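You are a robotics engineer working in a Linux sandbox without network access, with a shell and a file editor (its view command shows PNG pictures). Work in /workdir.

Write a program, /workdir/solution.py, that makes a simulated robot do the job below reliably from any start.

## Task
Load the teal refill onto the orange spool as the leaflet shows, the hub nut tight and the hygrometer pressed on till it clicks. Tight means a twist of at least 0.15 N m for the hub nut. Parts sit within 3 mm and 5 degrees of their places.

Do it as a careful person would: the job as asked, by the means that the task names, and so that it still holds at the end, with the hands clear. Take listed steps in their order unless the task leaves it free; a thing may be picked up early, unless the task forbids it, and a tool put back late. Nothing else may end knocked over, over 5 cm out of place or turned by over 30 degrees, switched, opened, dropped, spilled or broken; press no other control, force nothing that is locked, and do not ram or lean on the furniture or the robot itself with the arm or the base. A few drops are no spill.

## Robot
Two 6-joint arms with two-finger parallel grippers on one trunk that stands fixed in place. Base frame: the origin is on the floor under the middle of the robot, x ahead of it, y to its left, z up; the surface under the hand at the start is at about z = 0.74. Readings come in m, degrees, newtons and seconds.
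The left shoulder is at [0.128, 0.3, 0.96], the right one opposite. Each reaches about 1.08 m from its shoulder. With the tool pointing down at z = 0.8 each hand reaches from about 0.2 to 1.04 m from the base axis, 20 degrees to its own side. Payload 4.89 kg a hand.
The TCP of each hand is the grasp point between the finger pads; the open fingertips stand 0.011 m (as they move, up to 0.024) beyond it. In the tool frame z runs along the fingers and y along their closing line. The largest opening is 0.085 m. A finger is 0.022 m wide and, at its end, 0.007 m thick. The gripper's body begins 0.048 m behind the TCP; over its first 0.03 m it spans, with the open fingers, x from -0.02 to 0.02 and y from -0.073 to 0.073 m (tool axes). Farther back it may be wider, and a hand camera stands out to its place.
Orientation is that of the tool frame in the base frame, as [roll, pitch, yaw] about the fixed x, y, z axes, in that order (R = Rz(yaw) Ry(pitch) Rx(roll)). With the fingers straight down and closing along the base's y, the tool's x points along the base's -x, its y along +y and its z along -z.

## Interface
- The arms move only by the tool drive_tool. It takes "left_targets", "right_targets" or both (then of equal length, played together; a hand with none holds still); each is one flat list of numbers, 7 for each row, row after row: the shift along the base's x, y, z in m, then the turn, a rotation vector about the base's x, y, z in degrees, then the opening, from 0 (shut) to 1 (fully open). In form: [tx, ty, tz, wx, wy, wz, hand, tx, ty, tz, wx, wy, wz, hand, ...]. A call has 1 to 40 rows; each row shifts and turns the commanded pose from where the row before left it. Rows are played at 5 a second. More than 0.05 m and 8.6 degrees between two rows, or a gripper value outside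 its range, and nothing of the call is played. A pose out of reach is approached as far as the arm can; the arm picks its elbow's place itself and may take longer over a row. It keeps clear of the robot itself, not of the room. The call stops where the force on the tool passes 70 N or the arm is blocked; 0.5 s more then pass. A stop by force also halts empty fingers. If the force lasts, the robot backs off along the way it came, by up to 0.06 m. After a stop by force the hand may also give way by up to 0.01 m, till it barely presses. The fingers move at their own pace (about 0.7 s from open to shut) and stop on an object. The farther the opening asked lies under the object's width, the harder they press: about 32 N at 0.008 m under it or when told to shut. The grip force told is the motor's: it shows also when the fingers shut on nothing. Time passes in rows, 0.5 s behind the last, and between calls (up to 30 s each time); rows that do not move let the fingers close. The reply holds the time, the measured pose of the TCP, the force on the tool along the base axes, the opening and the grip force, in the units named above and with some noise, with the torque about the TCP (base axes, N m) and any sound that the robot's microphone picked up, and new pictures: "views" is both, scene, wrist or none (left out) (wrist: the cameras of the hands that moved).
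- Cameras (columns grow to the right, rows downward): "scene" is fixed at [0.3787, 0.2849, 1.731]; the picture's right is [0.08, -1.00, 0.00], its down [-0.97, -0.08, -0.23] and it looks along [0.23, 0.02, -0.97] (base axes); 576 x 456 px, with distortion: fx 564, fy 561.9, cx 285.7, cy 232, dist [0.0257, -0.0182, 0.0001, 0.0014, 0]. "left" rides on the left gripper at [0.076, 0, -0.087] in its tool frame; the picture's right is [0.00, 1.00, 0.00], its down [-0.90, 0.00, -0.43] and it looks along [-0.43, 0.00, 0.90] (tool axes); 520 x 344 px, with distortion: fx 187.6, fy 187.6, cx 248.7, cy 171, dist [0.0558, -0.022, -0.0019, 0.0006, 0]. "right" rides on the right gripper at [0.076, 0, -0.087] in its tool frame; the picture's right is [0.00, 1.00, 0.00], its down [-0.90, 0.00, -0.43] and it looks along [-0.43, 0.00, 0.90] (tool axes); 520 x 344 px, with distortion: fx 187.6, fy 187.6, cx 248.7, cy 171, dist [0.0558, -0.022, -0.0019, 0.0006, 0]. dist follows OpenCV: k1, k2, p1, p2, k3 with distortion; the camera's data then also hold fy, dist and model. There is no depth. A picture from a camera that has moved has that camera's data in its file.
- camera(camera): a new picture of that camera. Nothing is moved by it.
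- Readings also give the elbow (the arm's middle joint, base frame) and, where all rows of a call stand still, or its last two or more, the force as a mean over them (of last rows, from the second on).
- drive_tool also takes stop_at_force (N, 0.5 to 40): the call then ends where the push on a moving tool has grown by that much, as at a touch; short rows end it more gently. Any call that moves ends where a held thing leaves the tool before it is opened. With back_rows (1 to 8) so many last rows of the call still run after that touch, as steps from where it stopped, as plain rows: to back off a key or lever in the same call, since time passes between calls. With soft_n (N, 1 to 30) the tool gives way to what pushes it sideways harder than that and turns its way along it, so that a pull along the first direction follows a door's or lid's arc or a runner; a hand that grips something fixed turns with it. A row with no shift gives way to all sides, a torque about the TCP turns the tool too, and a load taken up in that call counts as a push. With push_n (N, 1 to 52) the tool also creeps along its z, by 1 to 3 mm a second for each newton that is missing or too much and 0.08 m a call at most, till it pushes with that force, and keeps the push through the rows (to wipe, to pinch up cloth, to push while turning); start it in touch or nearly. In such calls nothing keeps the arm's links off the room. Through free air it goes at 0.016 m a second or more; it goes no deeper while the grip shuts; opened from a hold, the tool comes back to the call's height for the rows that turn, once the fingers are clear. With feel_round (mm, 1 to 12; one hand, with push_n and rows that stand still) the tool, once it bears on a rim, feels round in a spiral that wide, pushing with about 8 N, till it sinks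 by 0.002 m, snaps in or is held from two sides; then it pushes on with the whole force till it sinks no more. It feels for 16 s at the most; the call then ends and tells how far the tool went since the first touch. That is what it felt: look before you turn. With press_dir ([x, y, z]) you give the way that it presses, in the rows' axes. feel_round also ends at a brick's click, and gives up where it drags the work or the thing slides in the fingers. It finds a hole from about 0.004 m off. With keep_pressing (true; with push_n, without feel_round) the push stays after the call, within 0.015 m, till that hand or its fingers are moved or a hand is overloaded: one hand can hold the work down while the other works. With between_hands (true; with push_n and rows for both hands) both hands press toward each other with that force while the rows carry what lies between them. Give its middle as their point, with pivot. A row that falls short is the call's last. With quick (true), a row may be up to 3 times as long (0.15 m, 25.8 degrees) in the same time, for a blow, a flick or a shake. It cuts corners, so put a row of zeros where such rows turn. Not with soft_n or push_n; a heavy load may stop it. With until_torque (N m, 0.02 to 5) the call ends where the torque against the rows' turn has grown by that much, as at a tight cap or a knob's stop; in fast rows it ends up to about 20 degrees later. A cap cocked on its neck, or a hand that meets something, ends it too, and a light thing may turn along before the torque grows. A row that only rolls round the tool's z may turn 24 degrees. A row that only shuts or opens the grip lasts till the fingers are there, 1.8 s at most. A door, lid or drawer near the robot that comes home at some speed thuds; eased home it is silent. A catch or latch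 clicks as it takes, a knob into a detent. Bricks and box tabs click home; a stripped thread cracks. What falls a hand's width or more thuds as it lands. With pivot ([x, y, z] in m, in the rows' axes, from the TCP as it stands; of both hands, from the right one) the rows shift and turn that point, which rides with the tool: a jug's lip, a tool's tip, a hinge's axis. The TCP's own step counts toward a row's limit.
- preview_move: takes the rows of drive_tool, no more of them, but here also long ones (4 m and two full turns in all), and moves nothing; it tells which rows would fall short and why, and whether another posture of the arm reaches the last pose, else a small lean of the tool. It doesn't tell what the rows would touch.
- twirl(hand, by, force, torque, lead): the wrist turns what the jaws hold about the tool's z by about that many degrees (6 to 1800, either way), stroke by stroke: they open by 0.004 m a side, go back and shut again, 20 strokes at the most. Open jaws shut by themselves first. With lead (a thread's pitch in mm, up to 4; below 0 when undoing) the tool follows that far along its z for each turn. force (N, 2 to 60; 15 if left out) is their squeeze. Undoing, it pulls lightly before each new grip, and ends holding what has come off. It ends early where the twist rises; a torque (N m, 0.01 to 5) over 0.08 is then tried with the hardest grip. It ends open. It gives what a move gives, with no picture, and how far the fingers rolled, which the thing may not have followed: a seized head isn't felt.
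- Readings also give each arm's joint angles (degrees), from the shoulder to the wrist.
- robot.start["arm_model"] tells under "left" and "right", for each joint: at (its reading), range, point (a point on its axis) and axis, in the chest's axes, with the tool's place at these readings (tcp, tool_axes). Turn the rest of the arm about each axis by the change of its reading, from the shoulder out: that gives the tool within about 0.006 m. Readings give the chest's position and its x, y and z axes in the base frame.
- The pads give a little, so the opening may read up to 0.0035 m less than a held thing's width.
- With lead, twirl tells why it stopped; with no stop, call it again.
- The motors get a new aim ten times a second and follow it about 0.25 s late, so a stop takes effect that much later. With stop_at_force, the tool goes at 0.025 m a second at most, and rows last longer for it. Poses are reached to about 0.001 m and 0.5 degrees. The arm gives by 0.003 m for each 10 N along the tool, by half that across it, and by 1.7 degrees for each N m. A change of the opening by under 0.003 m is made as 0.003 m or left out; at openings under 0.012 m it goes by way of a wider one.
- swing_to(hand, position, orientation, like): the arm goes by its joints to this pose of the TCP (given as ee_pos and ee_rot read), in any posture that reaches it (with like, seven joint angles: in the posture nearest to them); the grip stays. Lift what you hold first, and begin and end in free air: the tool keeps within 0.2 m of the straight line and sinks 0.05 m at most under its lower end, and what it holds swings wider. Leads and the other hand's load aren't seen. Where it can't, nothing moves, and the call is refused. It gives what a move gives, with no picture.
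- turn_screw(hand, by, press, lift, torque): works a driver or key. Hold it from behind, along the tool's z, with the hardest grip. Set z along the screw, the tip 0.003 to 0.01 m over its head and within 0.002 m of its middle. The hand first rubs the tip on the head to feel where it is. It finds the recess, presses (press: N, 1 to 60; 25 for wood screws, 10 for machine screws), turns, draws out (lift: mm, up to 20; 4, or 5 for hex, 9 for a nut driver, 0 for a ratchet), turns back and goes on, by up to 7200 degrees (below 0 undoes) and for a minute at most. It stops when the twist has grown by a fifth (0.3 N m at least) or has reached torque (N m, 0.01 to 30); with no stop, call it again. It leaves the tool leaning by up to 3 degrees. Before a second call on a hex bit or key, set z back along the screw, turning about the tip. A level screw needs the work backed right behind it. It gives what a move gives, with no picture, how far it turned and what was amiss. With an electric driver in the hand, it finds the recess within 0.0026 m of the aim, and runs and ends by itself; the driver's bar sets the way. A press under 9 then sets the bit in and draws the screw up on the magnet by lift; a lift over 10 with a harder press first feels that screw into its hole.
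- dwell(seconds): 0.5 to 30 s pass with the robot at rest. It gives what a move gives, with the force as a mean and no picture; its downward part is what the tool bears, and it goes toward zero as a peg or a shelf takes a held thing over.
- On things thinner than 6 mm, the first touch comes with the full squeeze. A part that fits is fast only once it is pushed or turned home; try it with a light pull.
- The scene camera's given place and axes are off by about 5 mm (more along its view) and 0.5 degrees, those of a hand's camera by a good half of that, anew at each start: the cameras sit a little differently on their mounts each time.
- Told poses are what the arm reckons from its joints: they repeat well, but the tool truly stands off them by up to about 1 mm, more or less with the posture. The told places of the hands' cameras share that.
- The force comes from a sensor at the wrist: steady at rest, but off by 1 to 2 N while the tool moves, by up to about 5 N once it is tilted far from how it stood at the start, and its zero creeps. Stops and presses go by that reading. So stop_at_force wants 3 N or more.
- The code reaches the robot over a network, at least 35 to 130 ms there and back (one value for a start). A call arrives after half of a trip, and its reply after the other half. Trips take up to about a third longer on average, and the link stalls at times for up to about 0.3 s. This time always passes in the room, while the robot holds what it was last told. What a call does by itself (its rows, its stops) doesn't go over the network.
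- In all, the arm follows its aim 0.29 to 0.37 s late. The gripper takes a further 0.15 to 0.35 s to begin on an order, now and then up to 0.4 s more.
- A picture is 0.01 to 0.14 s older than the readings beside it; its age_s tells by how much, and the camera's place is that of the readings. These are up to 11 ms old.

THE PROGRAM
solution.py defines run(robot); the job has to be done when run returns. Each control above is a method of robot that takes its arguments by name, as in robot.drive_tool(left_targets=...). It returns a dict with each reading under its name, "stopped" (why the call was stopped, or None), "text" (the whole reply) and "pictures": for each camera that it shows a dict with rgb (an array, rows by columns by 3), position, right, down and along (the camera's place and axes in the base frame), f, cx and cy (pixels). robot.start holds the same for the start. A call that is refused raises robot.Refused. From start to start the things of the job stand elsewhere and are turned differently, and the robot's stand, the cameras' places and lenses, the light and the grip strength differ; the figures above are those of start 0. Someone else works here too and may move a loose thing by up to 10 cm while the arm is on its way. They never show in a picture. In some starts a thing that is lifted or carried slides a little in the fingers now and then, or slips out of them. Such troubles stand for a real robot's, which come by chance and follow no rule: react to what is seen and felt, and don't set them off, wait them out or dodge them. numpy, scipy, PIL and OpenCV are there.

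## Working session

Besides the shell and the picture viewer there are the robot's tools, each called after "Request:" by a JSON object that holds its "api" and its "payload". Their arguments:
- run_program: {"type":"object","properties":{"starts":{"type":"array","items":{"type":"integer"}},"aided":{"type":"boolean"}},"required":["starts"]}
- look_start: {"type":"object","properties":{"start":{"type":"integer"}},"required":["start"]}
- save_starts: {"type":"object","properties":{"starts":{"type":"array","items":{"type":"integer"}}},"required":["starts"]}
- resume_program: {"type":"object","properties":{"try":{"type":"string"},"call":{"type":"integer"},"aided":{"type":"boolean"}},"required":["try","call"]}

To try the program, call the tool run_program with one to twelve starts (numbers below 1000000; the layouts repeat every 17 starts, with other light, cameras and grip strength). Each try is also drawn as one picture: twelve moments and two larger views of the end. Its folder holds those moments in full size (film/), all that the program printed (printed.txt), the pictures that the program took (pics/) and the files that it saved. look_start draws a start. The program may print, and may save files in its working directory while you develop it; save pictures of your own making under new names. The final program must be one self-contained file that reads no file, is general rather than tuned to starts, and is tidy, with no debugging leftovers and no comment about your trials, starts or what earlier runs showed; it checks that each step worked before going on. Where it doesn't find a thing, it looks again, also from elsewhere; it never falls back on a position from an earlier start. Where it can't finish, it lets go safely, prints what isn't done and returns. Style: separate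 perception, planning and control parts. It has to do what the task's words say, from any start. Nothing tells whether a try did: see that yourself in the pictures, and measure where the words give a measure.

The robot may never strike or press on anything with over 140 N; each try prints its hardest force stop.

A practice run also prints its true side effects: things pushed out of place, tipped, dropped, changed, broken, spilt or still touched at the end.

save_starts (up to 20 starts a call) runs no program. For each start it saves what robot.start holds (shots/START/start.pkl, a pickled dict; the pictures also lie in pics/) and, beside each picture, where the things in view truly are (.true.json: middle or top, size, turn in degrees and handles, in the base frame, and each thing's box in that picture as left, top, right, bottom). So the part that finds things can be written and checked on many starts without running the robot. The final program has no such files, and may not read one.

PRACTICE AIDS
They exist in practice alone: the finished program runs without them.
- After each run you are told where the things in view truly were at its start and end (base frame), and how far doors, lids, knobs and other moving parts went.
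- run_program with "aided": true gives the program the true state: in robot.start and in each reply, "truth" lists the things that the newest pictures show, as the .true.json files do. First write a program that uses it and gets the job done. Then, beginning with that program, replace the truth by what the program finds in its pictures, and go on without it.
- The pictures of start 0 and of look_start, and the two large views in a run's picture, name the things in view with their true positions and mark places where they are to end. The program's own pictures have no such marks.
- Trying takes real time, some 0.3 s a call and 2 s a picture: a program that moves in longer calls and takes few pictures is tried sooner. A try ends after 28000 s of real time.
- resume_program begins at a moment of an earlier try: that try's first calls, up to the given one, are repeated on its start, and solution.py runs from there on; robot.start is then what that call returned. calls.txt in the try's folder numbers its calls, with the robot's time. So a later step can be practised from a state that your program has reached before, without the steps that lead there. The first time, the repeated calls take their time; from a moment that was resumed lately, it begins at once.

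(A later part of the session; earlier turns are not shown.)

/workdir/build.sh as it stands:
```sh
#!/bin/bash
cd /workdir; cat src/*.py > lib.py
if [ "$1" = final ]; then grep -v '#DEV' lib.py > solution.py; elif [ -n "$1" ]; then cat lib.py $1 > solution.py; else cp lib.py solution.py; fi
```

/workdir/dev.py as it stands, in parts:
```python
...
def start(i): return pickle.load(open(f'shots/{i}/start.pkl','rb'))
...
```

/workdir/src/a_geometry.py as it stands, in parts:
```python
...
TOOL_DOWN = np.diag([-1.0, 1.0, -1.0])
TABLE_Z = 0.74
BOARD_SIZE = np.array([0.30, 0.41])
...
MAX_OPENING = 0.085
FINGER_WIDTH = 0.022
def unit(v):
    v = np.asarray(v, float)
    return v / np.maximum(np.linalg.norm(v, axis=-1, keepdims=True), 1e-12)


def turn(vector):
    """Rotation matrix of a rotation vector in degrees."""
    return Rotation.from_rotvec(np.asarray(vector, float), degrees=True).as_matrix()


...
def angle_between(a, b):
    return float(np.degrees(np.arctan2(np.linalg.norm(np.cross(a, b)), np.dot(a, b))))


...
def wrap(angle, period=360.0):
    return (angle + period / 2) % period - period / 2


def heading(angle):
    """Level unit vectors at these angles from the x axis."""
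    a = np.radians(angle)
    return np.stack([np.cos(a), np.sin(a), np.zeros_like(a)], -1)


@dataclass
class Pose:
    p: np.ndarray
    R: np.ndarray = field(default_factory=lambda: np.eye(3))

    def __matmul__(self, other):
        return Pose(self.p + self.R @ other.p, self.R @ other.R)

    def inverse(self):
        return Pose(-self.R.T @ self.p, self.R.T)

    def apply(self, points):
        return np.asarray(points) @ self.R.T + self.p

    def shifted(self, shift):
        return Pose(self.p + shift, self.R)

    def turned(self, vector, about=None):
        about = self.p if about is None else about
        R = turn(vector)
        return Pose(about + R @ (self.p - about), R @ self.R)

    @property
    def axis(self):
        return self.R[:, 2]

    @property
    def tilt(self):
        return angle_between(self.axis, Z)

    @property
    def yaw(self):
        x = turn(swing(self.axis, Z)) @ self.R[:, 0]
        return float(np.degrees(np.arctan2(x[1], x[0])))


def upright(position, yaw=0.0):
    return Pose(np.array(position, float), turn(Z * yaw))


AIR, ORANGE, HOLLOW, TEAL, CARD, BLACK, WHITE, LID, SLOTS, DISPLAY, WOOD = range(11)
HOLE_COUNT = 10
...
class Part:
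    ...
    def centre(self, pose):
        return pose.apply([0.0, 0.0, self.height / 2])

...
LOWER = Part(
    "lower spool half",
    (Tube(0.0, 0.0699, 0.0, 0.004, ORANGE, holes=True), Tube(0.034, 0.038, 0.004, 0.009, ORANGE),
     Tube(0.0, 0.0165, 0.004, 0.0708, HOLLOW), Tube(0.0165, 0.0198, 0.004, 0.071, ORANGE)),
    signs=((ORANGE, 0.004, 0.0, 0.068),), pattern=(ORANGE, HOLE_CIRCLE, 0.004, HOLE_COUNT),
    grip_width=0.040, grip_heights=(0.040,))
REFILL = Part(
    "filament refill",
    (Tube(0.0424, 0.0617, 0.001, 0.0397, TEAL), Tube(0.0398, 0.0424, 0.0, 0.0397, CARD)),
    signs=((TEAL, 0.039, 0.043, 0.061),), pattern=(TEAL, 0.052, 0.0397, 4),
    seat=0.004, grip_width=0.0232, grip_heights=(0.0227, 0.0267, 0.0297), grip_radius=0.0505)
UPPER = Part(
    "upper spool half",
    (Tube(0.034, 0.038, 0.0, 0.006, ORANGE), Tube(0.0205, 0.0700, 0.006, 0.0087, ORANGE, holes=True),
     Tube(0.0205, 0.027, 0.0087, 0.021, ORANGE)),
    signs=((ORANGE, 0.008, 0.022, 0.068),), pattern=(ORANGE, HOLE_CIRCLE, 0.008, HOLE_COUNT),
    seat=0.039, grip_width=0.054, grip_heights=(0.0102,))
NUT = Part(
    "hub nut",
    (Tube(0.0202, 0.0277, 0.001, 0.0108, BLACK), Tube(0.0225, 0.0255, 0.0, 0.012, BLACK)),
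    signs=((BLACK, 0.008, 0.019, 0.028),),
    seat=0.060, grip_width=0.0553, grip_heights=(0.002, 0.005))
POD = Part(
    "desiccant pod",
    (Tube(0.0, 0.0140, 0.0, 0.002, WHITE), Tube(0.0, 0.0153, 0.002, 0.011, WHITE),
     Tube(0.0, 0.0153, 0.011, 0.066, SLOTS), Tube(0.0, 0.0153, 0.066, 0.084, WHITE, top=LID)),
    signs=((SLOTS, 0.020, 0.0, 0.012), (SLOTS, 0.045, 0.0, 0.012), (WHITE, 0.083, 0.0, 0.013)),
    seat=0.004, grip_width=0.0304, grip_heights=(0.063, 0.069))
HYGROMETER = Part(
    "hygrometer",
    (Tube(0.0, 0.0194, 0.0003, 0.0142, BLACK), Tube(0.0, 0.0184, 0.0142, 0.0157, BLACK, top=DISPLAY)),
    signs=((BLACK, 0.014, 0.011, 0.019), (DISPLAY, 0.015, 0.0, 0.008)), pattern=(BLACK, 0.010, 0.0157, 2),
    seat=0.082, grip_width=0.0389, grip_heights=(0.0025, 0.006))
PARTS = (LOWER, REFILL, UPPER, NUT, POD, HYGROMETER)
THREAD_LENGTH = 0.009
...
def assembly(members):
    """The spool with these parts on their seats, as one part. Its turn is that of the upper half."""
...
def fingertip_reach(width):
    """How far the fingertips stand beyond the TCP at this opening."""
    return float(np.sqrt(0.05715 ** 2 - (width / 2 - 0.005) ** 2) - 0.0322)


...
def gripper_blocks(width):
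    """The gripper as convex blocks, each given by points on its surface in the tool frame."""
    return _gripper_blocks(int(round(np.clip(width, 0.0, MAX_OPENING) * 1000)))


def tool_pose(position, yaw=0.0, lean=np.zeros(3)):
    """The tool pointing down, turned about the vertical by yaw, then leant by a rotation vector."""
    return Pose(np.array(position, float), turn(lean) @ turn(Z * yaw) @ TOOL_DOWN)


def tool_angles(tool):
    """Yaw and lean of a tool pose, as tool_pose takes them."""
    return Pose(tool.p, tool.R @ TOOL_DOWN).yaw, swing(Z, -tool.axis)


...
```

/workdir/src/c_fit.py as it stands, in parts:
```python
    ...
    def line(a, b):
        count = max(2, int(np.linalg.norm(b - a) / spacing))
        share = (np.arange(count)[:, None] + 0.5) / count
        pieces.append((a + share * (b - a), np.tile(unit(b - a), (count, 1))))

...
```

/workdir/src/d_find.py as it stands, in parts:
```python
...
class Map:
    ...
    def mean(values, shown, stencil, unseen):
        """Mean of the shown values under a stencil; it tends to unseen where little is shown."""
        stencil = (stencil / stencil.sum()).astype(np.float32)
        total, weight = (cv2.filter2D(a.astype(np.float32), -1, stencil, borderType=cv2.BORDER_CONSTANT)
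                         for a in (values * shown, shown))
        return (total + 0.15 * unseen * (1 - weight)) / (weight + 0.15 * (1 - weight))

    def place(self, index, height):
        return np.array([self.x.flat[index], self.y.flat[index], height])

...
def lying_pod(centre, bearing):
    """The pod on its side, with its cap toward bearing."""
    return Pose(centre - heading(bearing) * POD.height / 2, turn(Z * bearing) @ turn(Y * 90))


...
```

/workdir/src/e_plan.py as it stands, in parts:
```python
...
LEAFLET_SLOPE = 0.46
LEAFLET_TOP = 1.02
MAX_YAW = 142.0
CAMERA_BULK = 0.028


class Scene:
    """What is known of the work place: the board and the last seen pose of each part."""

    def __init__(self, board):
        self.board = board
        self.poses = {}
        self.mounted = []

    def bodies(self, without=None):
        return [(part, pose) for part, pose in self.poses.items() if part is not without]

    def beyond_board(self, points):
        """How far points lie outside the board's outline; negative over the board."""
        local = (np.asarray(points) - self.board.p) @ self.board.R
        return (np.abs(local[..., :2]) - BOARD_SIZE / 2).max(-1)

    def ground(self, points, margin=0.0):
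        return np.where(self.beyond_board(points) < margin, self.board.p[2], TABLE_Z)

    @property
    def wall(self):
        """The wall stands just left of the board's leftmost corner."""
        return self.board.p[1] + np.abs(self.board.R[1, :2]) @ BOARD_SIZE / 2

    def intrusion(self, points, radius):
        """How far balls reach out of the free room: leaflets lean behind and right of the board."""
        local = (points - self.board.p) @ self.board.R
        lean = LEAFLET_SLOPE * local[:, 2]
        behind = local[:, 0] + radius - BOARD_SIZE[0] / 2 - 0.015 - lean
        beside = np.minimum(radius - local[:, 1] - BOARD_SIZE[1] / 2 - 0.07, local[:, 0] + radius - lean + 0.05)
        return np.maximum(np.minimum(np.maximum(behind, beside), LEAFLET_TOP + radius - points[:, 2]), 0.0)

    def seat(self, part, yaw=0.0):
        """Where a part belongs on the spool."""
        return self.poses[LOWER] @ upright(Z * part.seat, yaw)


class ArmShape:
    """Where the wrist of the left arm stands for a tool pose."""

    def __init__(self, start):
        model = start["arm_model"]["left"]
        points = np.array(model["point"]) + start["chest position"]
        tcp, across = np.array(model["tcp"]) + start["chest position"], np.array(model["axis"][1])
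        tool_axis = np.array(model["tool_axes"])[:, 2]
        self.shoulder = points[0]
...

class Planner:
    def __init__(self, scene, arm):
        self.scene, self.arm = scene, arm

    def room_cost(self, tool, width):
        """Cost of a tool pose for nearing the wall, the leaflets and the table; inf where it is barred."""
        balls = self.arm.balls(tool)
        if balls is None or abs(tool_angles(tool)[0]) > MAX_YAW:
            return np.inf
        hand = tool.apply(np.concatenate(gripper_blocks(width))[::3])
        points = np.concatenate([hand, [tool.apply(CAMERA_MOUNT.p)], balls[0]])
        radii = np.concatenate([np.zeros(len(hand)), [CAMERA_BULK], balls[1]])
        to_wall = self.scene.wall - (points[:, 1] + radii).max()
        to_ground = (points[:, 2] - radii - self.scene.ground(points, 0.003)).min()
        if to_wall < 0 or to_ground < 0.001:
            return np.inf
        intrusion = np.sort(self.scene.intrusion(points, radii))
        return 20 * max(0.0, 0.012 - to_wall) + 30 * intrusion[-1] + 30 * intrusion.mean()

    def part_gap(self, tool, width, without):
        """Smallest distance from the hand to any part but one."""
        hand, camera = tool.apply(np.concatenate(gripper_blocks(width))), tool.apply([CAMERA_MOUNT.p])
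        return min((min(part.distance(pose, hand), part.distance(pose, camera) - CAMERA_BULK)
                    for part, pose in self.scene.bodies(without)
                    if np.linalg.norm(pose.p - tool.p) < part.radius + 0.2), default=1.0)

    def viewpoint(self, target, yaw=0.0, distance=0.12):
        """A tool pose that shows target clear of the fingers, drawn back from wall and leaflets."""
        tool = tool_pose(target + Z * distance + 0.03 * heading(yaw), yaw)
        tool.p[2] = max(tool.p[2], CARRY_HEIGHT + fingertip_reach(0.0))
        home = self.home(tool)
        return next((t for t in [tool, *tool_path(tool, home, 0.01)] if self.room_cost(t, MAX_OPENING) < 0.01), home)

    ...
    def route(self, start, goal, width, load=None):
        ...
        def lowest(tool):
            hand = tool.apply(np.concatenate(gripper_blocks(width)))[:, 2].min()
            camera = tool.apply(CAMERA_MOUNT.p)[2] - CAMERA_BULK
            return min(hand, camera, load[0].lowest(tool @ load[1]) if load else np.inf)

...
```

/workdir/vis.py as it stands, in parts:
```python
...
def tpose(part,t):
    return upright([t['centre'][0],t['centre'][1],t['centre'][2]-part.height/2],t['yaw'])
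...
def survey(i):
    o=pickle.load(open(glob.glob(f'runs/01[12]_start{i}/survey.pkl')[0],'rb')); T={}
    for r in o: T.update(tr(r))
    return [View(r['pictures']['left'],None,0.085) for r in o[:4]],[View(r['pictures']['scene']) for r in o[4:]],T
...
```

```bash
cd /workdir; python - <<'E'
s=open('src/e_plan.py').read()
a=s.index('class Scene:'); b=s.index('class ArmShape:')
s=s[:a]+'''class Scene:
    """What is known of the work place: the board, the last seen pose of each part, and what is mounted."""

    def __init__(self, board):
        self.board = board
        self.poses = {}
        self.mounted = []

    def bodies(self, without=None):
        left_out = () if without is None else (without, *without.members)
        return [(part, pose) for part, pose in self.poses.items() if part not in left_out]

    def beyond_board(self, points):
        """How far points lie outside the board's outline; negative over the board."""
        local = (np.asarray(points) - self.board.p) @ self.board.R
        return (np.abs(local[..., :2]) - BOARD_SIZE / 2).max(-1)

    def behind_board(self, points):
        return (points - self.board.p) @ self.board.R[:, 0] - BOARD_SIZE[0] / 2

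    def ground(self, points, margin=0.0):
        return np.where(self.beyond_board(points) < margin, self.board.p[2], TABLE_Z)

    @property
    def wall(self):
        """The wall stands just left of the board's leftmost corner."""
        return self.board.p[1] + np.abs(self.board.R[1, :2]) @ BOARD_SIZE / 2

    def intrusion(self, points, radius):
        """How far balls reach out of the free room: leaflets lean behind and right of the board."""
        local = (points - self.board.p) @ self.board.R
        lean = LEAFLET_SLOPE * local[:, 2]
        behind = self.behind_board(points) + radius - 0.015 - lean
        beside = np.minimum(radius - local[:, 1] - BOARD_SIZE[1] / 2 - 0.07, local[:, 0] + radius - lean + 0.05)
        return np.maximum(np.minimum(np.maximum(behind, beside), LEAFLET_TOP + radius - points[:, 2]), 0.0)

    @property
    def spool(self):
        """All mounted parts as one, and its pose."""
        lead = UPPER if UPPER in self.mounted else LOWER
        return assembly(tuple(self.mounted)), upright(self.poses[LOWER].p, self.poses[lead].yaw)

    def move_spool(self, pose):
        change = pose @ self.spool[1].inverse()
        self.poses.update({part: change @ self.poses[part] for part in self.mounted})

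    def seat(self, part, yaw=0.0):
        """Where a part belongs on the spool."""
        x, y, _ = self.poses[POD if part is HYGROMETER else LOWER].p
        return upright([x, y, self.poses[LOWER].p[2] + part.seat], yaw)

    def seats(self, part):
        """The seat in all turns that match the leaflet: straps and holes in line with the lower half's holes."""
        step = {REFILL: 180 / HOLE_COUNT, UPPER: 360 / HOLE_COUNT}.get(part, 15.0)
        return [self.seat(part, self.poses[LOWER].yaw + angle) for angle in np.arange(0, 360, step)]

    def is_seated(self, part, pose):
        seat = self.seat(part)
        error = part.centre(pose) - part.centre(seat)
        slack = THREAD_LENGTH + 0.001 if part is NUT else 0.0
        return (np.hypot(error[0], error[1]) < 0.0028 and -0.003 < error[2] < 0.002 + slack
                and np.radians(pose.tilt) * part.radius < 0.0024)

    def free_place(self, part, near, reach):
        """The place on the board within reach of near that leaves the most room around a part."""
        span = np.arange(-reach, reach, 0.005)
        points = np.array([[near[0] + x, near[1] + y, self.board.p[2]] for x in span for y in span])
        away = np.linalg.norm((points - near)[:, :2], axis=1)
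        size = max(part.radius, part.height / 2)
        rooms = [np.linalg.norm((points - other.centre(pose))[:, :2], axis=1) - other.radius - size
                 for other, pose in self.bodies(part)]
        rooms += [-self.beyond_board(points) - 0.02, self.wall - points[:, 1] - 0.15, -self.behind_board(points) - 0.08]
        score = np.minimum(rooms, 0.06)
        return points[np.argmax(np.where(away < reach, score.min(0) + 0.2 * score.sum(0) - 0.05 * away, -np.inf))]


'''+s[b:]
a=s.index('class Planner:'); b=s.index('    def room_cost(')
s=s[:a]+'''@dataclass
class Stance:
    """A planned tool pose and opening, with its cost. Drop is how far a part let go there sinks."""
    tool: Pose
    opening: float
    cost: float
    drop: float = 0.0


def grips(part, leans):
    """Ways to hold a part, as stances in the part's frame. The tool leans about its closing line."""
    reach = fingertip_reach(part.grip_width)
    sides = (1, -1) if part.grip_radius else (0,)
    for (rank, lowest), lean, yaw, side in itertools.product(enumerate(part.grip_heights), leans, range(0, 360, 10), sides):
        R = turn(Z * yaw) @ turn(Y * lean) @ TOOL_DOWN
        cos, sin, _ = heading(abs(lean))
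        overlap = 0.004 if abs(lean) < 60 else 0.009
        height = lowest + overlap * cos + FINGER_WIDTH / 2 * sin if abs(lean) < 60 else part.height / 3
        touch = side * part.grip_radius * R[:, 1] + Z * height
        on_strap = part is REFILL and abs(wrap(yaw, 90)) < 20
        cost = 0.5 * rank + 0.008 * abs(lean) + 0.05 * on_strap
        yield Stance(Pose(touch - (reach - overlap) * R[:, 2], R), part.grip_width, cost)


def cheapest(stances, complete):
    """The best of stances whose cost can only grow by being completed; None if all are barred."""
    best = None
    for stance in sorted(stances, key=lambda stance: stance.cost):
        if stance.cost >= (best.cost if best else np.inf):
            break
        stance = complete(stance)
        if stance.cost < (best.cost if best else np.inf):
            best = stance
    return best


def gap_cost(gap):
    return np.inf if gap < 0.0012 else 30 * max(0.0, 0.008 - gap)


class Planner:
    def __init__(self, scene, arm):
        self.scene, self.arm = scene, arm

'''+s[b:]
s=s.replace('''        hand = tool.apply(np.concatenate(gripper_blocks(width))[::3])
''','''        hand = tool.apply(np.concatenate(gripper_blocks(width)))
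''')
s=s.replace('''        return 20 * max(0.0, 0.012 - to_wall) + 30 * intrusion[-1] + 30 * intrusion.mean()
''','''        return 20 * max(0.0, 0.012 - to_wall) + 30 * intrusion.max() + 30 * intrusion.mean()
''').replace('''        intrusion = np.sort(self.scene.intrusion(points, radii))
''','''        intrusion = self.scene.intrusion(points, radii)
''')
s=s.replace('''    def viewpoint(self''','''    def grasp(self, part, pose, leans):
        """The best stance from which to close on a part, or None."""
        def complete(stance):
            path = [stance.tool.shifted(-back * stance.tool.axis) for back in (0.0, 0.02, APPROACH)]
            cost = stance.cost + self.room_cost(stance.tool, part.grip_width)
            if cost == np.inf:
                return replace(stance, cost=cost)
            options = []
            for margin, penalty in ((0.024, 0.0), (0.014, 0.1), (0.007, 0.3)):
                opening = min(part.grip_width + margin, MAX_OPENING)
                gap = min(self.part_gap(tool, opening, part) for tool in path)
                room = max(self.room_cost(tool, opening) for tool in path[::2])
                options.append(Stance(stance.tool, opening, cost + penalty + room + gap_cost(gap)))
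                if gap > 0.008 and room < 0.05:
                    break
            return min(options, key=lambda option: option.cost)

        stances = []
        for grip in grips(part, leans):
            tool = pose @ grip.tool
            yaw, lean = tool_angles(tool)
            if np.linalg.norm(lean) < MAX_LEAN:
                stances.append(replace(grip, tool=tool, cost=grip.cost + 0.004 * np.linalg.norm(lean) + 0.001 * abs(yaw)))
        return cheapest(stances, complete)

    def release(self, part, grip, places, yaw):
        """The best stance in which to let go of a held part at one of these poses, the tool's yaw near yaw."""
        def complete(stance):
            for drop in np.arange(0.0, MAX_DROP.get(part, 0.002) + 0.0005, 0.001):
                tool = stance.tool.shifted(Z * drop)
                for margin in (0.020, 0.012, 0.004):
                    opening = min(part.grip_width + margin, MAX_OPENING)
                    gap = min(self.part_gap(tool, width, part) for width in (opening, part.grip_width))
                    if gap > 0.0012:
                        room = max(self.room_cost(tool.shifted(Z * up), opening) for up in (0.0, 0.08))
                        return Stance(tool, opening, stance.cost + room + 30 * drop + 2 * (0.02 - margin), drop)
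            return replace(stance, cost=np.inf)

        tools = [place @ grip.inverse() for place in places]
        return cheapest([Stance(tool, 0.0, 0.002 * abs(tool_angles(tool)[0] - yaw)) for tool in tools
                         if abs(tool_angles(tool)[0]) <= MAX_YAW and angle_between(tool.axis, -Z) < MAX_LEAN + 10], complete)

    def stand_off(self, hover, part):
        """A pose beside hover from which the camera sees the spool past the held part."""
        aside = part.radius + 0.045 if part.radius > 0.04 else 0.05
        across = unit(hover.R[:, 1] * [1, 1, 0])
        tools = [hover.shifted(side * aside * across + Z * 0.03) for side in ((1, -1) if not part.grip_radius else (1, -1))]
        return min(tools, key=lambda tool: self.room_cost(tool, part.grip_width))

    def turning_range(self, centre, width):
        """The widest range of yaws through which the upright tool can turn freely at a place."""
        yaws = np.arange(-135.0, 135.1, 15.0)
        free = [self.room_cost(tool_pose(centre, yaw), width) < 0.3
                and self.part_gap(tool_pose(centre, yaw), width, NUT) > 0.0012 for yaw in yaws]
        runs = [[yaw for yaw, _ in run] for ok, run in itertools.groupby(zip(yaws, free), lambda pair: pair[1]) if ok]
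        widest = max(runs, key=len, default=[0.0])
        return widest[0], widest[-1]

    def viewpoint(self''')
s=s.replace('''CAMERA_BULK = 0.028
''','''MAX_LEAN = 47.0
CAMERA_BULK = 0.028
APPROACH = 0.045
MAX_DROP = {REFILL: 0.010, POD: 0.015}
''')
open('src/e_plan.py','w').write(s)
E
cat > t17.py <<'E'
from vis import *
import time,sys
def scene_of(i):
    w,s,T=survey(i)
    b=T['spool board']; sc=Scene(upright([*b['centre'][:2],0.749],wrap(b['yaw']+90,180)))
    for p in PARTS: sc.poses[p]=tpose(p,T[p.name])
    if T[POD.name]['tilt']: sc.poses[POD]=lying_pod(np.array(T[POD.name]['centre']),-90)
    return sc
if __name__=='__main__':
  arm=ArmShape(start(0))
  for i in map(int,sys.argv[1:]):
    sc=scene_of(i); pl=Planner(sc,arm); sc.mounted=[LOWER]; out=f'{i} '; t=time.time()
    if sc.beyond_board(sc.poses[LOWER].p)>-0.03:
        q=sc.free_place(LOWER,sc.poses[LOWER].p,0.047); out+=f'move {np.round((q-sc.poses[LOWER].p)*1000)} '; sc.poses[LOWER]=upright(q)
    for p in PARTS[1:]:
        leans=range(-45,46,5 if p is not REFILL else 15)
        g=pl.grasp(p,sc.poses[p],leans)
        if g is None: out+=f'| {p.name[:3]} NONE'; sc.poses[p]=sc.seat(p); sc.mounted.append(p); continue
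        y,l=tool_angles(g.tool); grip=g.tool.inverse()@sc.poses[p]
        r=pl.release(p,grip,sc.seats(p),135 if p is NUT else 0)
        out+=f'| {p.name[:3]} y{y:.0f} l{np.linalg.norm(l):.0f} o{(g.opening-p.grip_width)*1000:.0f} c{g.cost:.2f} '+(f'> y{tool_angles(r.tool)[0]:.0f} d{r.drop*1000:.0f} o{(r.opening-p.grip_width)*1000:.0f} c{r.cost:.2f} ' if r else 'NOREL')
        if p is NUT: out+=str([int(a) for a in pl.turning_range(sc.seat(NUT).p+Z*0.0225,0.07)])
        sc.poses[p]=sc.seat(p); sc.mounted.append(p)
    print(out,round(time.time()-t),flush=True)
E
./build.sh; export OMP_NUM_THREADS=1 OPENBLAS_NUM_THREADS=1; (python t17.py 17 18 19 20 21 22 23 24 25 > v/o1 &  python t17.py 26 27 28 29 30 31 32 33 > v/o2; wait); cat v/o1 v/o2
```

```text
17 | fil y8 l0 o24 c0.01 > y3 d9 o4 c0.31 | upp y-70 l25 o24 c0.37 > y3 d0 o20 c0.01 | hub y0 l0 o24 c0.00 > y136 d0 o20 c0.00 [-135, 135]| des NONE| hyg y2 l0 o24 c0.00 > y1 d0 o20 c0.00  5
18 | fil y7 l0 o24 c0.01 > y1 d9 o4 c0.30 | upp y59 l25 o24 c0.36 > y-13 d0 o20 c0.03 | hub y-1 l0 o24 c0.00 > y134 d0 o20 c0.00 [-135, 135]| des y3 l0 o24 c0.00 > y-6 d7 o20 c0.22 | hyg y5 l0 o24 c0.00 > y4 d0 o20 c0.01  7
19 move [33. 28.  0.] | fil y-6 l0 o24 c0.09 > y6 d8 o4 c0.28 | upp y-70 l25 o24 c0.37 > y-16 d0 o20 c0.03 | hub y0 l0 o24 c0.00 > y135 d0 o20 c0.00 [-135, 135]| des y3 l0 o24 c0.00 > y0 d7 o20 c0.21 | hyg y-43 l0 o24 c0.04 > y-5 d0 o20 c0.01  7
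20 | fil y1 l0 o24 c0.00 > y-0 d9 o4 c0.30 | upp y65 l25 o24 c0.37 > y8 d0 o20 c0.02 | hub y5 l0 o24 c0.00 > y128 d0 o20 c0.01 [-135, 135]| des y2 l0 o24 c0.00 > y-2 d7 o20 c0.21 | hyg y-3 l0 o24 c0.00 > y-7 d0 o20 c0.01  7
21 | fil y19 l0 o24 c0.02 > y-7 d8 o4 c0.29 | upp y58 l25 o24 c0.36 > y-3 d0 o20 c0.01 | hub y-52 l0 o24 c0.05 > y132 d0 o20 c0.01 [-135, 135]| des y0 l0 o24 c0.00 > y-3 d7 o20 c0.22 | hyg y-2 l0 o24 c0.00 > y-3 d0 o20 c0.01  8
22 | fil y-2 l0 o24 c0.00 > y4 d9 o4 c0.31 | upp y70 l20 o24 c0.31 > y-2 d0 o20 c0.00 | hub y22 l0 o24 c0.02 > y130 d0 o20 c0.01 [-135, 135]| des y-5 l0 o24 c0.00 > y5 d7 o20 c0.22 | hyg y2 l0 o24 c0.00 > y-0 d0 o20 c0.00  8
23 | fil y3 l0 o24 c0.00 > y7 d9 o4 c0.32 | upp y55 l15 o24 c0.23 > y-17 d0 o20 c0.03 | hub y3 l0 o24 c0.00 > y130 d0 o20 c0.01 [-135, 135]| des y-2 l0 o24 c0.00 > y5 d7 o20 c0.22 | hyg y-3 l0 o24 c0.00 > y5 d0 o20 c0.01  6
24 | fil y3 l0 o24 c0.00 > y-0 d9 o4 c0.30 | upp y-68 l25 o24 c0.37 > y4 d0 o20 c0.01 | hub y2 l0 o24 c0.00 > y137 d0 o20 c0.00 [-135, 135]| des y0 l0 o24 c0.00 > y7 d7 o20 c0.22 | hyg y2 l0 o24 c0.00 > y2 d0 o20 c0.00  8
25 | fil y-4 l0 o24 c0.00 > y-16 d8 o4 c0.30 | upp y58 l25 o24 c0.36 > y-14 d0 o20 c0.03 | hub y-5 l0 o24 c0.00 > y133 d0 o20 c0.00 [-135, 135]| des y-86 l46 o24 c14.97 > y-7 d7 o20 c0.22 | hyg y-3 l0 o24 c0.00 > y-7 d0 o20 c0.01  6
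26 | fil y-3 l0 o24 c0.00 > y4 d9 o4 c0.31 | upp y50 l20 o24 c0.29 > y-16 d0 o20 c0.03 | hub y0 l0 o24 c0.00 > y141 d0 o20 c0.01 [-135, 135]| des y1 l0 o24 c0.00 > y1 d7 o20 c0.21 | hyg y1 l0 o24 c0.00 > y1 d0 o20 c0.00  9
27 | fil y13 l0 o24 c0.01 > y-1 d8 o4 c0.27 | upp y67 l30 o24 c0.43 > y-17 d0 o20 c0.03 | hub y-20 l0 o24 c0.02 > y136 d0 o20 c0.00 [-135, 135]| des y-93 l20 o24 c0.67 > y6 d7 o20 c0.22 | hyg y5 l0 o24 c0.00 > y-4 d0 o20 c0.01  14
28 | fil y-13 l0 o24 c0.01 > y-4 d9 o4 c0.31 | upp y70 l20 o24 c0.31 > y14 d0 o20 c0.03 | hub y-40 l0 o24 c0.04 > y138 d0 o20 c0.01 [-135, 135]| des y0 l0 o24 c0.00 > y-2 d7 o20 c0.21 | hyg y3 l0 o24 c0.00 > y-7 d0 o20 c0.01  7
29 | fil y17 l0 o24 c0.02 > y-2 d8 o4 c0.28 | upp y80 l25 o24 c0.38 > y-14 d0 o20 c0.03 | hub y0 l0 o24 c0.00 > y131 d0 o20 c0.01 [-135, 135]| des y-4 l0 o24 c0.00 > y6 d7 o20 c0.22 | hyg y-3 l0 o24 c0.00 > y1 d0 o20 c0.00  7
30 | fil y1 l0 o24 c0.00 > y2 d8 o4 c0.28 | upp y62 l25 o24 c0.36 > y10 d0 o20 c0.02 | hub y2 l0 o24 c0.00 > y129 d0 o20 c0.01 [-135, 135]| des y-0 l0 o24 c0.00 > y-6 d7 o20 c0.22 | hyg y2 l0 o24 c0.00 > y4 d0 o20 c0.01  7
31 move [43. 13.  1.] | fil y5 l0 o24 c0.00 > y-6 d8 o4 c0.28 | upp y50 l20 o24 c0.29 > y-4 d0 o20 c0.01 | hub y-4 l0 o24 c0.00 > y135 d0 o20 c0.00 [-135, 135]| des y-1 l0 o24 c0.00 > y-5 d7 o20 c0.22 | hyg y4 l0 o24 c0.00 > y-5 d0 o20 c0.01  7
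32 move [43. -2.  0.] | fil y10 l15 o24 c0.19 > y-6 d6 o4 c0.22 | upp y-70 l25 o24 c0.37 > y-16 d0 o20 c0.03 | hub y0 l0 o24 c0.00 > y135 d0 o20 c0.00 [-135, 135]| des y4 l0 o24 c0.00 > y0 d7 o20 c0.21 | hyg y1 l0 o24 c0.00 > y0 d0 o20 c0.00  7
33 | fil y25 l30 o24 c0.38 > y6 d2 o4 c0.10 | upp y-70 l25 o24 c0.37 > y2 d0 o20 c0.00 | hub y0 l0 o24 c0.00 > y135 d0 o20 c0.00 [-135, 135]| des y-1 l0 o24 c0.00 > y5 d7 o20 c0.22 | hyg y1 l0 o24 c0.00 > y-5 d0 o20 c0.01  6
```

```bash
cd /workdir; cat ex.py | head -40; grep -h -i -E "torque|heard|left the tool|blocked" runs/00[5-9]*/printed.txt runs/010*/printed.txt | sed 's/.*\(stopped\|STOP\)/\1/' | cut -c1-330 | sort | uniq -c | sort -rn | head -20
```

```text
def run(robot):
    L=Hand(robot,'left'); R=Hand(robot,'right')
    R.move(tool_pose([0.42,-0.25,1.1]))
    board,c=find_board([View(robot.start['pictures']['scene'])])
    sc=Scene(board); pl=Planner(sc,ArmShape(robot.start))
    out=[]
    for k,xy in enumerate([(-0.06,0.08),(0.08,0.04),(0.10,-0.16),(-0.10,-0.12)]):
        t=pl.viewpoint(board.apply([*xy,0]),0,0.18)
        L.move(*pl.route(L.pose,t,0.085)[1:])
        r=robot.camera(camera='left'); out.append(r)
        print(np.round(t.p,3),end=' ')
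    out.append(robot.camera(camera='scene'))
    out.append(dict(pictures={'scene':robot.start['pictures']['scene']},truth=robot.start['truth']))
    pickle.dump(out,open('survey.pkl','wb'))
      1 stopped in row 6 (left hand): the held thing left the tool; the commanded pose is now the measured one
      1 right_ft_torque: [-0.05, -0.05, -0.01]
      1 press17 t=211.4 p=[0.5924, 0.2294, 0.8561] r=[179.9, 0.2, 179.9] F=[-0.6, -0.8, 14.5] T=[0.04, 0.03, -0.03] w=0.0389 g=41.5 heard: snap
      1 left_ft_torque: [0.12, 0.35, 0.65]
```

```bash
cd /workdir; cat base.py; cut -c1-420 runs/007_start7/printed.txt | head -20; cut -c1-420 runs/008_start7/printed.txt | head -20; cut -c1-300 runs/009_start7/printed.txt | tail -14
```

```text
import numpy as np, cv2, pickle, os
from scipy.spatial.transform import Rotation as Rot
DOWN=np.array([[-1.,0,0],[0,1,0],[0,0,-1]])
def rz(d): return Rot.from_euler('z',d,degrees=True).as_matrix()
def ry(d): return Rot.from_euler('y',d,degrees=True).as_matrix()
def rx(d): return Rot.from_euler('x',d,degrees=True).as_matrix()
def tip(w): return 0.011+np.sqrt(0.05715**2-(0.0375-(0.085-w)/2)**2)-0.0431
class Arm:
    def __init__(s,robot,side,state=None):
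        s.r=robot; s.side=side; s.st=robot.start; s.open=min(1,s.st[side+'_width']/0.085); s.n=0
    @property
    def p(s): return np.array(s.st[s.side+'_ee_pos'])
    @property
    def R(s): return Rot.from_euler('xyz',s.st[s.side+'_ee_rot'],degrees=True).as_matrix()
    def rows(s,p,R,o,step=0.04,ang=8):
        p=s.p if p is None else np.array(p,float); R=s.R if R is None else R
        d=p-s.p; w=Rot.from_matrix(R@s.R.T).as_rotvec(degrees=True)
        n=int(max(1,np.ceil(np.linalg.norm(d)/step),np.ceil(np.linalg.norm(w)/ang)))
        return [list(d/n)+list(w/n)+[o]]*n
    def drive(s,rows,tag='',**k):
        for i in range(0,len(rows),40):
            s.st=s.r.drive_tool(**{s.side+'_targets':[float(x) for r in rows[i:i+40] for x in r]},**k)
            if s.st['stopped']: break
        s.log(tag)
        return s.st
    def log(s,tag=''):
        st=s.st;h=s.side
        if tag is None and not st['stopped']: return
        ex=[l for l in st['text'].split('\n') if not l.startswith(('clock','left_','right_','chest','left joints','right joints','stops so','hardest'))]
        print(f"{tag} t={st['clock']} p={st[h+'_ee_pos']} r={st[h+'_ee_rot']} F={st[h+'_force']} T={st[h+'_ft_torque']} w={st[h+'_width']} g={st[h+'_grip_force']}",' | '.join(ex))
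    def go(s,p=None,R=None,o=None,step=0.04,ang=8,tag=None,**k):
        if o is not None: s.open=o
        return s.drive(s.rows(p,R,s.open,step,ang)+[[0]*6+[s.open]]*(1 if k else 2),tag,**k)
    def by(s,d,**k): return s.go(s.p+d,**k)
    def grip(s,o,n=1,tag='grip'):
        s.open=o
        return s.drive([[0]*6+[o]]*n,tag)
    def snap(s,name,cam=None):
        cam=cam or s.side
        r=s.r.camera(camera=cam)
        r['st']={k:v for k,v in s.st.items() if k not in('pictures','truth')}
        pickle.dump(r,open(name+'.pkl','wb'))
        return r
    def tell(s,name,*names,cam=None):
        T=truth(s.snap(name,cam))
        for n in T:
            if any(k in n for k in names): print('   TRUE',name,n,T[n]['centre'],T[n]['yaw'],T[n]['tilt'],T[n]['foot_top_z'])
        return T
def truth(st):
    t=st.get('truth') or []
    return {x['name']:x for x in t}
back t=153.1 p=[0.5921, 0.23, 0.8333] r=[-179.6, -0.1, -1.5] F=[0.8, -0.1, 0.3] T=[0.01, 0.13, -0.01] w=0.0691 g=0.0 left hand out of reach, approached as far as the arm can: row 5 (row 5: joint 6 at its end (1 is at the shoulder); short by 0.001 m and 8.0 degrees)
grip t=155.5 p=[0.5921, 0.23, 0.8335] r=[-179.7, -0.1, -1.4] F=[0.3, -0.1, 0.4] T=[0.02, 0.03, -0.02] w=0.0553 g=41.8 
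   TRUE x lower spool half [0.592, 0.23, 0.784] -92.0 0 [0.749, 0.82]
   TRUE x hub nut [0.592, 0.23, 0.815] 122.0 0 [0.809, 0.821]
press t=157.4 p=[0.5924, 0.2299, 0.8333] r=[-179.7, -0.2, -1.4] F=[-4.5, 1.0, 23.8] T=[0.04, 0.21, -0.02] w=0.0553 g=41.7 
turn t=158.4 p=[0.5925, 0.2297, 0.8333] r=[-179.6, -0.3, -1.4] F=[-3.8, 4.4, 23.8] T=[0.04, 0.18, -0.03] w=0.0553 g=41.4 left hand out of reach, approached as far as the arm can: row 1 (row 1: joint 6 at its end (1 is at the shoulder); short by 0.0 m and 2.0 degrees)
     [(122.0, 0.815), (-87.0, 0.798), (-92.0, 0.784)]
turn t=159.4 p=[0.5926, 0.2292, 0.8333] r=[-179.5, -0.3, -1.4] F=[-2.7, 7.5, 23.9] T=[0.04, 0.13, -0.04] w=0.0553 g=41.3 left hand out of reach, approached as far as the arm can: row 1 (row 1: joint 6 at its end (1 is at the shoulder); short by 0.0 m and 2.0 degrees)
     [(123.0, 0.815), (-87.0, 0.798), (-92.0, 0.784)]
turn t=160.5 p=[0.5935, 0.228, 0.8331] r=[-179.5, -0.3, -1.8] F=[-3.2, 7.2, 23.5] T=[0.1, 0.13, 0.01] w=0.0553 g=42.1 left hand out of reach, approached as far as the arm can: row 1 (row 1: joint 6 at its end (1 is at the shoulder); short by 0.0 m and 2.0 degrees)
     [(122.0, 0.815), (-87.0, 0.798), (-92.0, 0.784)]
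turn t=161.5 p=[0.5937, 0.2266, 0.8334] r=[-179.4, -0.3, -1.8] F=[-1.5, 7.9, 22.9] T=[0.08, 0.11, -0.02] w=0.0553 g=41.7 left hand out of reach, approached as far as the arm can: row 1 (row 1: joint 6 at its end (1 is at the shoulder); short by 0.0 m and 2.0 degrees)
     [(122.0, 0.815), (-87.0, 0.798), (-92.0, 0.784)]
turn t=162.5 p=[0.5937, 0.2261, 0.8333] r=[-179.3, -0.4, -1.9] F=[0.6, 8.6, 24.8] T=[0.17, 0.08, -0.03] w=0.0553 g=42.2 left hand out of reach, approached as far as the arm can: row 1 (row 1: joint 6 at its end (1 is at the shoulder); short by 0.0 m and 2.0 degrees)
     [(122.0, 0.815), (-87.0, 0.798), (-92.0, 0.784)]
turn t=163.6 p=[0.5939, 0.2245, 0.8331] r=[-179.1, -0.4, -2.2] F=[-0.2, 8.1, 24.5] T=[0.18, 0.09, 0.0] w=0.0553 g=41.9 left hand out of reach, approached as far as the arm can: row 1 (row 1: joint 6 at its end (1 is at the shoulder); short by 0.0 m and 2.0 degrees)
     [(122.0, 0.815), (-88.0, 0.798), (-92.0, 0.784)]
turn t=164.6 p=[0.5939, 0.2229, 0.8332] r=[-179.1, -0.5, -2.3] F=[-0.3, 8.9, 24.7] T=[0.11, 0.07, -0.01] w=0.0553 g=41.7 left hand out of reach, approached as far as the arm can: row 1 (row 1: joint 6 at its end (1 is at the shoulder); short by 0.0 m and 2.0 degrees)
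     [(122.0, 0.815), (-88.0, 0.798), (-92.0, 0.784)]
turn t=165.6 p=[0.5938, 0.2223, 0.8329] r=[-179.1, -0.5, -2.3] F=[0.5, 9.2, 24.1] T=[0.14, 0.07, -0.02] w=0.0553 g=42.0 left hand out of reach, approached as far as the arm can: row 1 (row 1: joint 6 at its end (1 is at the shoulder); short by 0.0 m and 2.0 degrees)
back t=156.3 p=[0.5925, 0.23, 0.8333] r=[179.9, 0.0, -179.9] F=[0.0, -0.6, -0.1] T=[0.09, 0.01, -0.01] w=0.0691 g=0.1 
back t=159.0 p=[0.5916, 0.2302, 0.833] r=[179.8, 0.0, -120.0] F=[0.1, -0.2, 0.0] T=[0.02, 0.02, -0.02] w=0.0691 g=0.0 
grip t=161.4 p=[0.5917, 0.2302, 0.8333] r=[179.8, 0.0, -120.0] F=[0.3, -0.4, -0.1] T=[0.06, 0.07, -0.01] w=0.0553 g=42.0 
   TRUE x lower spool half [0.591, 0.23, 0.784] -92.0 0 [0.749, 0.82]
   TRUE x hub nut [0.591, 0.23, 0.815] 122.0 0 [0.809, 0.821]
press t=163.3 p=[0.5919, 0.2301, 0.8317] r=[179.9, 0.2, -120.1] F=[-6.4, 1.1, 27.9] T=[0.13, 0.14, -0.07] w=0.0553 g=41.5 
-127.4 [0.5921, 0.2301, 0.8296] [-3.5, 2.0, 27.9] [0.09, 0.14, -0.03] [117.0, -87.0, -92.0] []
-135.1 [0.5926, 0.2302, 0.827] [-2.8, -0.5, 26.9] [0.13, 0.11, -0.05] [110.0, -87.0, -92.0] []
-142.4 [0.593, 0.2301, 0.8266] [-3.0, -0.5, 29.4] [0.06, 0.13, 0.01] [103.0, -87.0, -92.0] []
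-149.7 [0.5934, 0.23, 0.8265] [-1.9, 1.2, 31.0] [0.11, 0.08, 0.01] [96.0, -88.0, -92.0] []
-157.6 [0.5935, 0.2299, 0.8262] [-1.8, 0.8, 31.8] [0.1, 0.14, 0.02] [88.0, -93.0, -92.0] []
-164.7 [0.5936, 0.2295, 0.8251] [-1.3, 0.8, 29.0] [0.06, 0.06, 0.14] [82.0, -96.0, -92.0] []
-171.8 [0.5938, 0.2295, 0.8228] [-1.8, 0.4, 29.0] [-0.02, -0.03, 0.43] [77.0, -96.0, -92.0] []
-179.0 [0.5939, 0.2297, 0.8211] [-0.8, -2.0, 29.5] [0.06, 0.01, 0.51] [72.0, -98.0, -94.0] []
172.7 [0.5942, 0.23, 0.818] [2.6, 1.0, 24.6] [0.12, 0.16, 0.16] [67.0, -102.0, -98.0] []
166.2 [0.5943, 0.2295, 0.817] [-0.8, -2.1, 29.5] [-0.02, 0.07, 0.62] [61.0, -107.0, -103.0] []
158.5 [0.5943, 0.2299, 0.817] [-2.5, 0.8, 32.2] [-0.07, 0.04, 0.61] [54.0, -115.0, -111.0] []
151.2 [0.594, 0.2292, 0.817] [0.3, -1.8, 29.5] [-0.14, 0.27, 0.65] [46.0, -122.0, -118.0] []
143.8 [0.5941, 0.2294, 0.8169] [0.4, -1.9, 29.5] [-0.14, 0.27, 0.66] [39.0, -130.0, -125.0] []
136.4 [0.5941, 0.2296, 0.8169] [0.5, -1.6, 29.8] [-0.17, 0.27, 0.64] [32.0, -137.0, -133.0] []
press11 t=207.4 p=[0.5923, 0.2294, 0.8571] r=[179.8, 0.1, 179.9] F=[-0.3, 0.3, 11.7] T=[0.03, 0.08, -0.02] w=0.0389 g=41.3 
   TRUE h_p hygrometer [0.593, 0.23, 0.84] -88.0 0 [0.832, 0.848]
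press14 t=209.4 p=[0.5927, 0.2298, 0.857] r=[179.9, 0.1, 179.9] F=[-0.8, -0.5, 13.7] T=[-0.02, 0.06, -0.02] w=0.0389 g=41.9 
   TRUE h_p hygrometer [0.593, 0.23, 0.84] -88.0 0 [0.832, 0.848]
press17 t=211.4 p=[0.5924, 0.2294, 0.8561] r=[179.9, 0.2, 179.9] F=[-0.6, -0.8, 14.5] T=[0.04, 0.03, -0.03] w=0.0389 g=41.5 heard: snap
   TRUE h_p hygrometer [0.593, 0.23, 0.839] -88.0 0 [0.831, 0.847]
press20 t=213.5 p=[0.5929, 0.2293, 0.8561] r=[179.8, 0.1, 179.9] F=[-3.0, 0.3, 19.3] T=[0.09, 0.13, -0.02] w=0.0389 g=41.5 
   TRUE h_p hygrometer [0.593, 0.23, 0.839] -88.0 0 [0.831, 0.847]
press24 t=215.5 p=[0.5929, 0.2294, 0.856] r=[179.9, 0.3, 179.9] F=[-1.7, -0.3, 23.5] T=[0.03, 0.03, -0.02] w=0.0389 g=41.5 
   TRUE h_p hygrometer [0.593, 0.23, 0.839] -88.0 0 [0.831, 0.847]
rel t=216.6 p=[0.5928, 0.2295, 0.856] r=[179.9, 0.6, 179.9] F=[-1.4, -0.4, 21.0] T=[0.05, 0.09, -0.02] w=0.0389 g=41.5 
grip t=218.7 p=[0.5925, 0.2296, 0.8554] r=[179.9, 0.5, 179.9] F=[0.1, -0.7, 0.6] T=[0.09, 0.02, -0.01] w=0.0556 g=0.1 
   TRUE h_done desiccant pod [0.593, 0.23, 0.795] 100.0 0 [0.753, 0.837]
   TRUE h_done hygrometer [0.593, 0.23, 0.839] -88.0 0 [0.831, 0.847]
```

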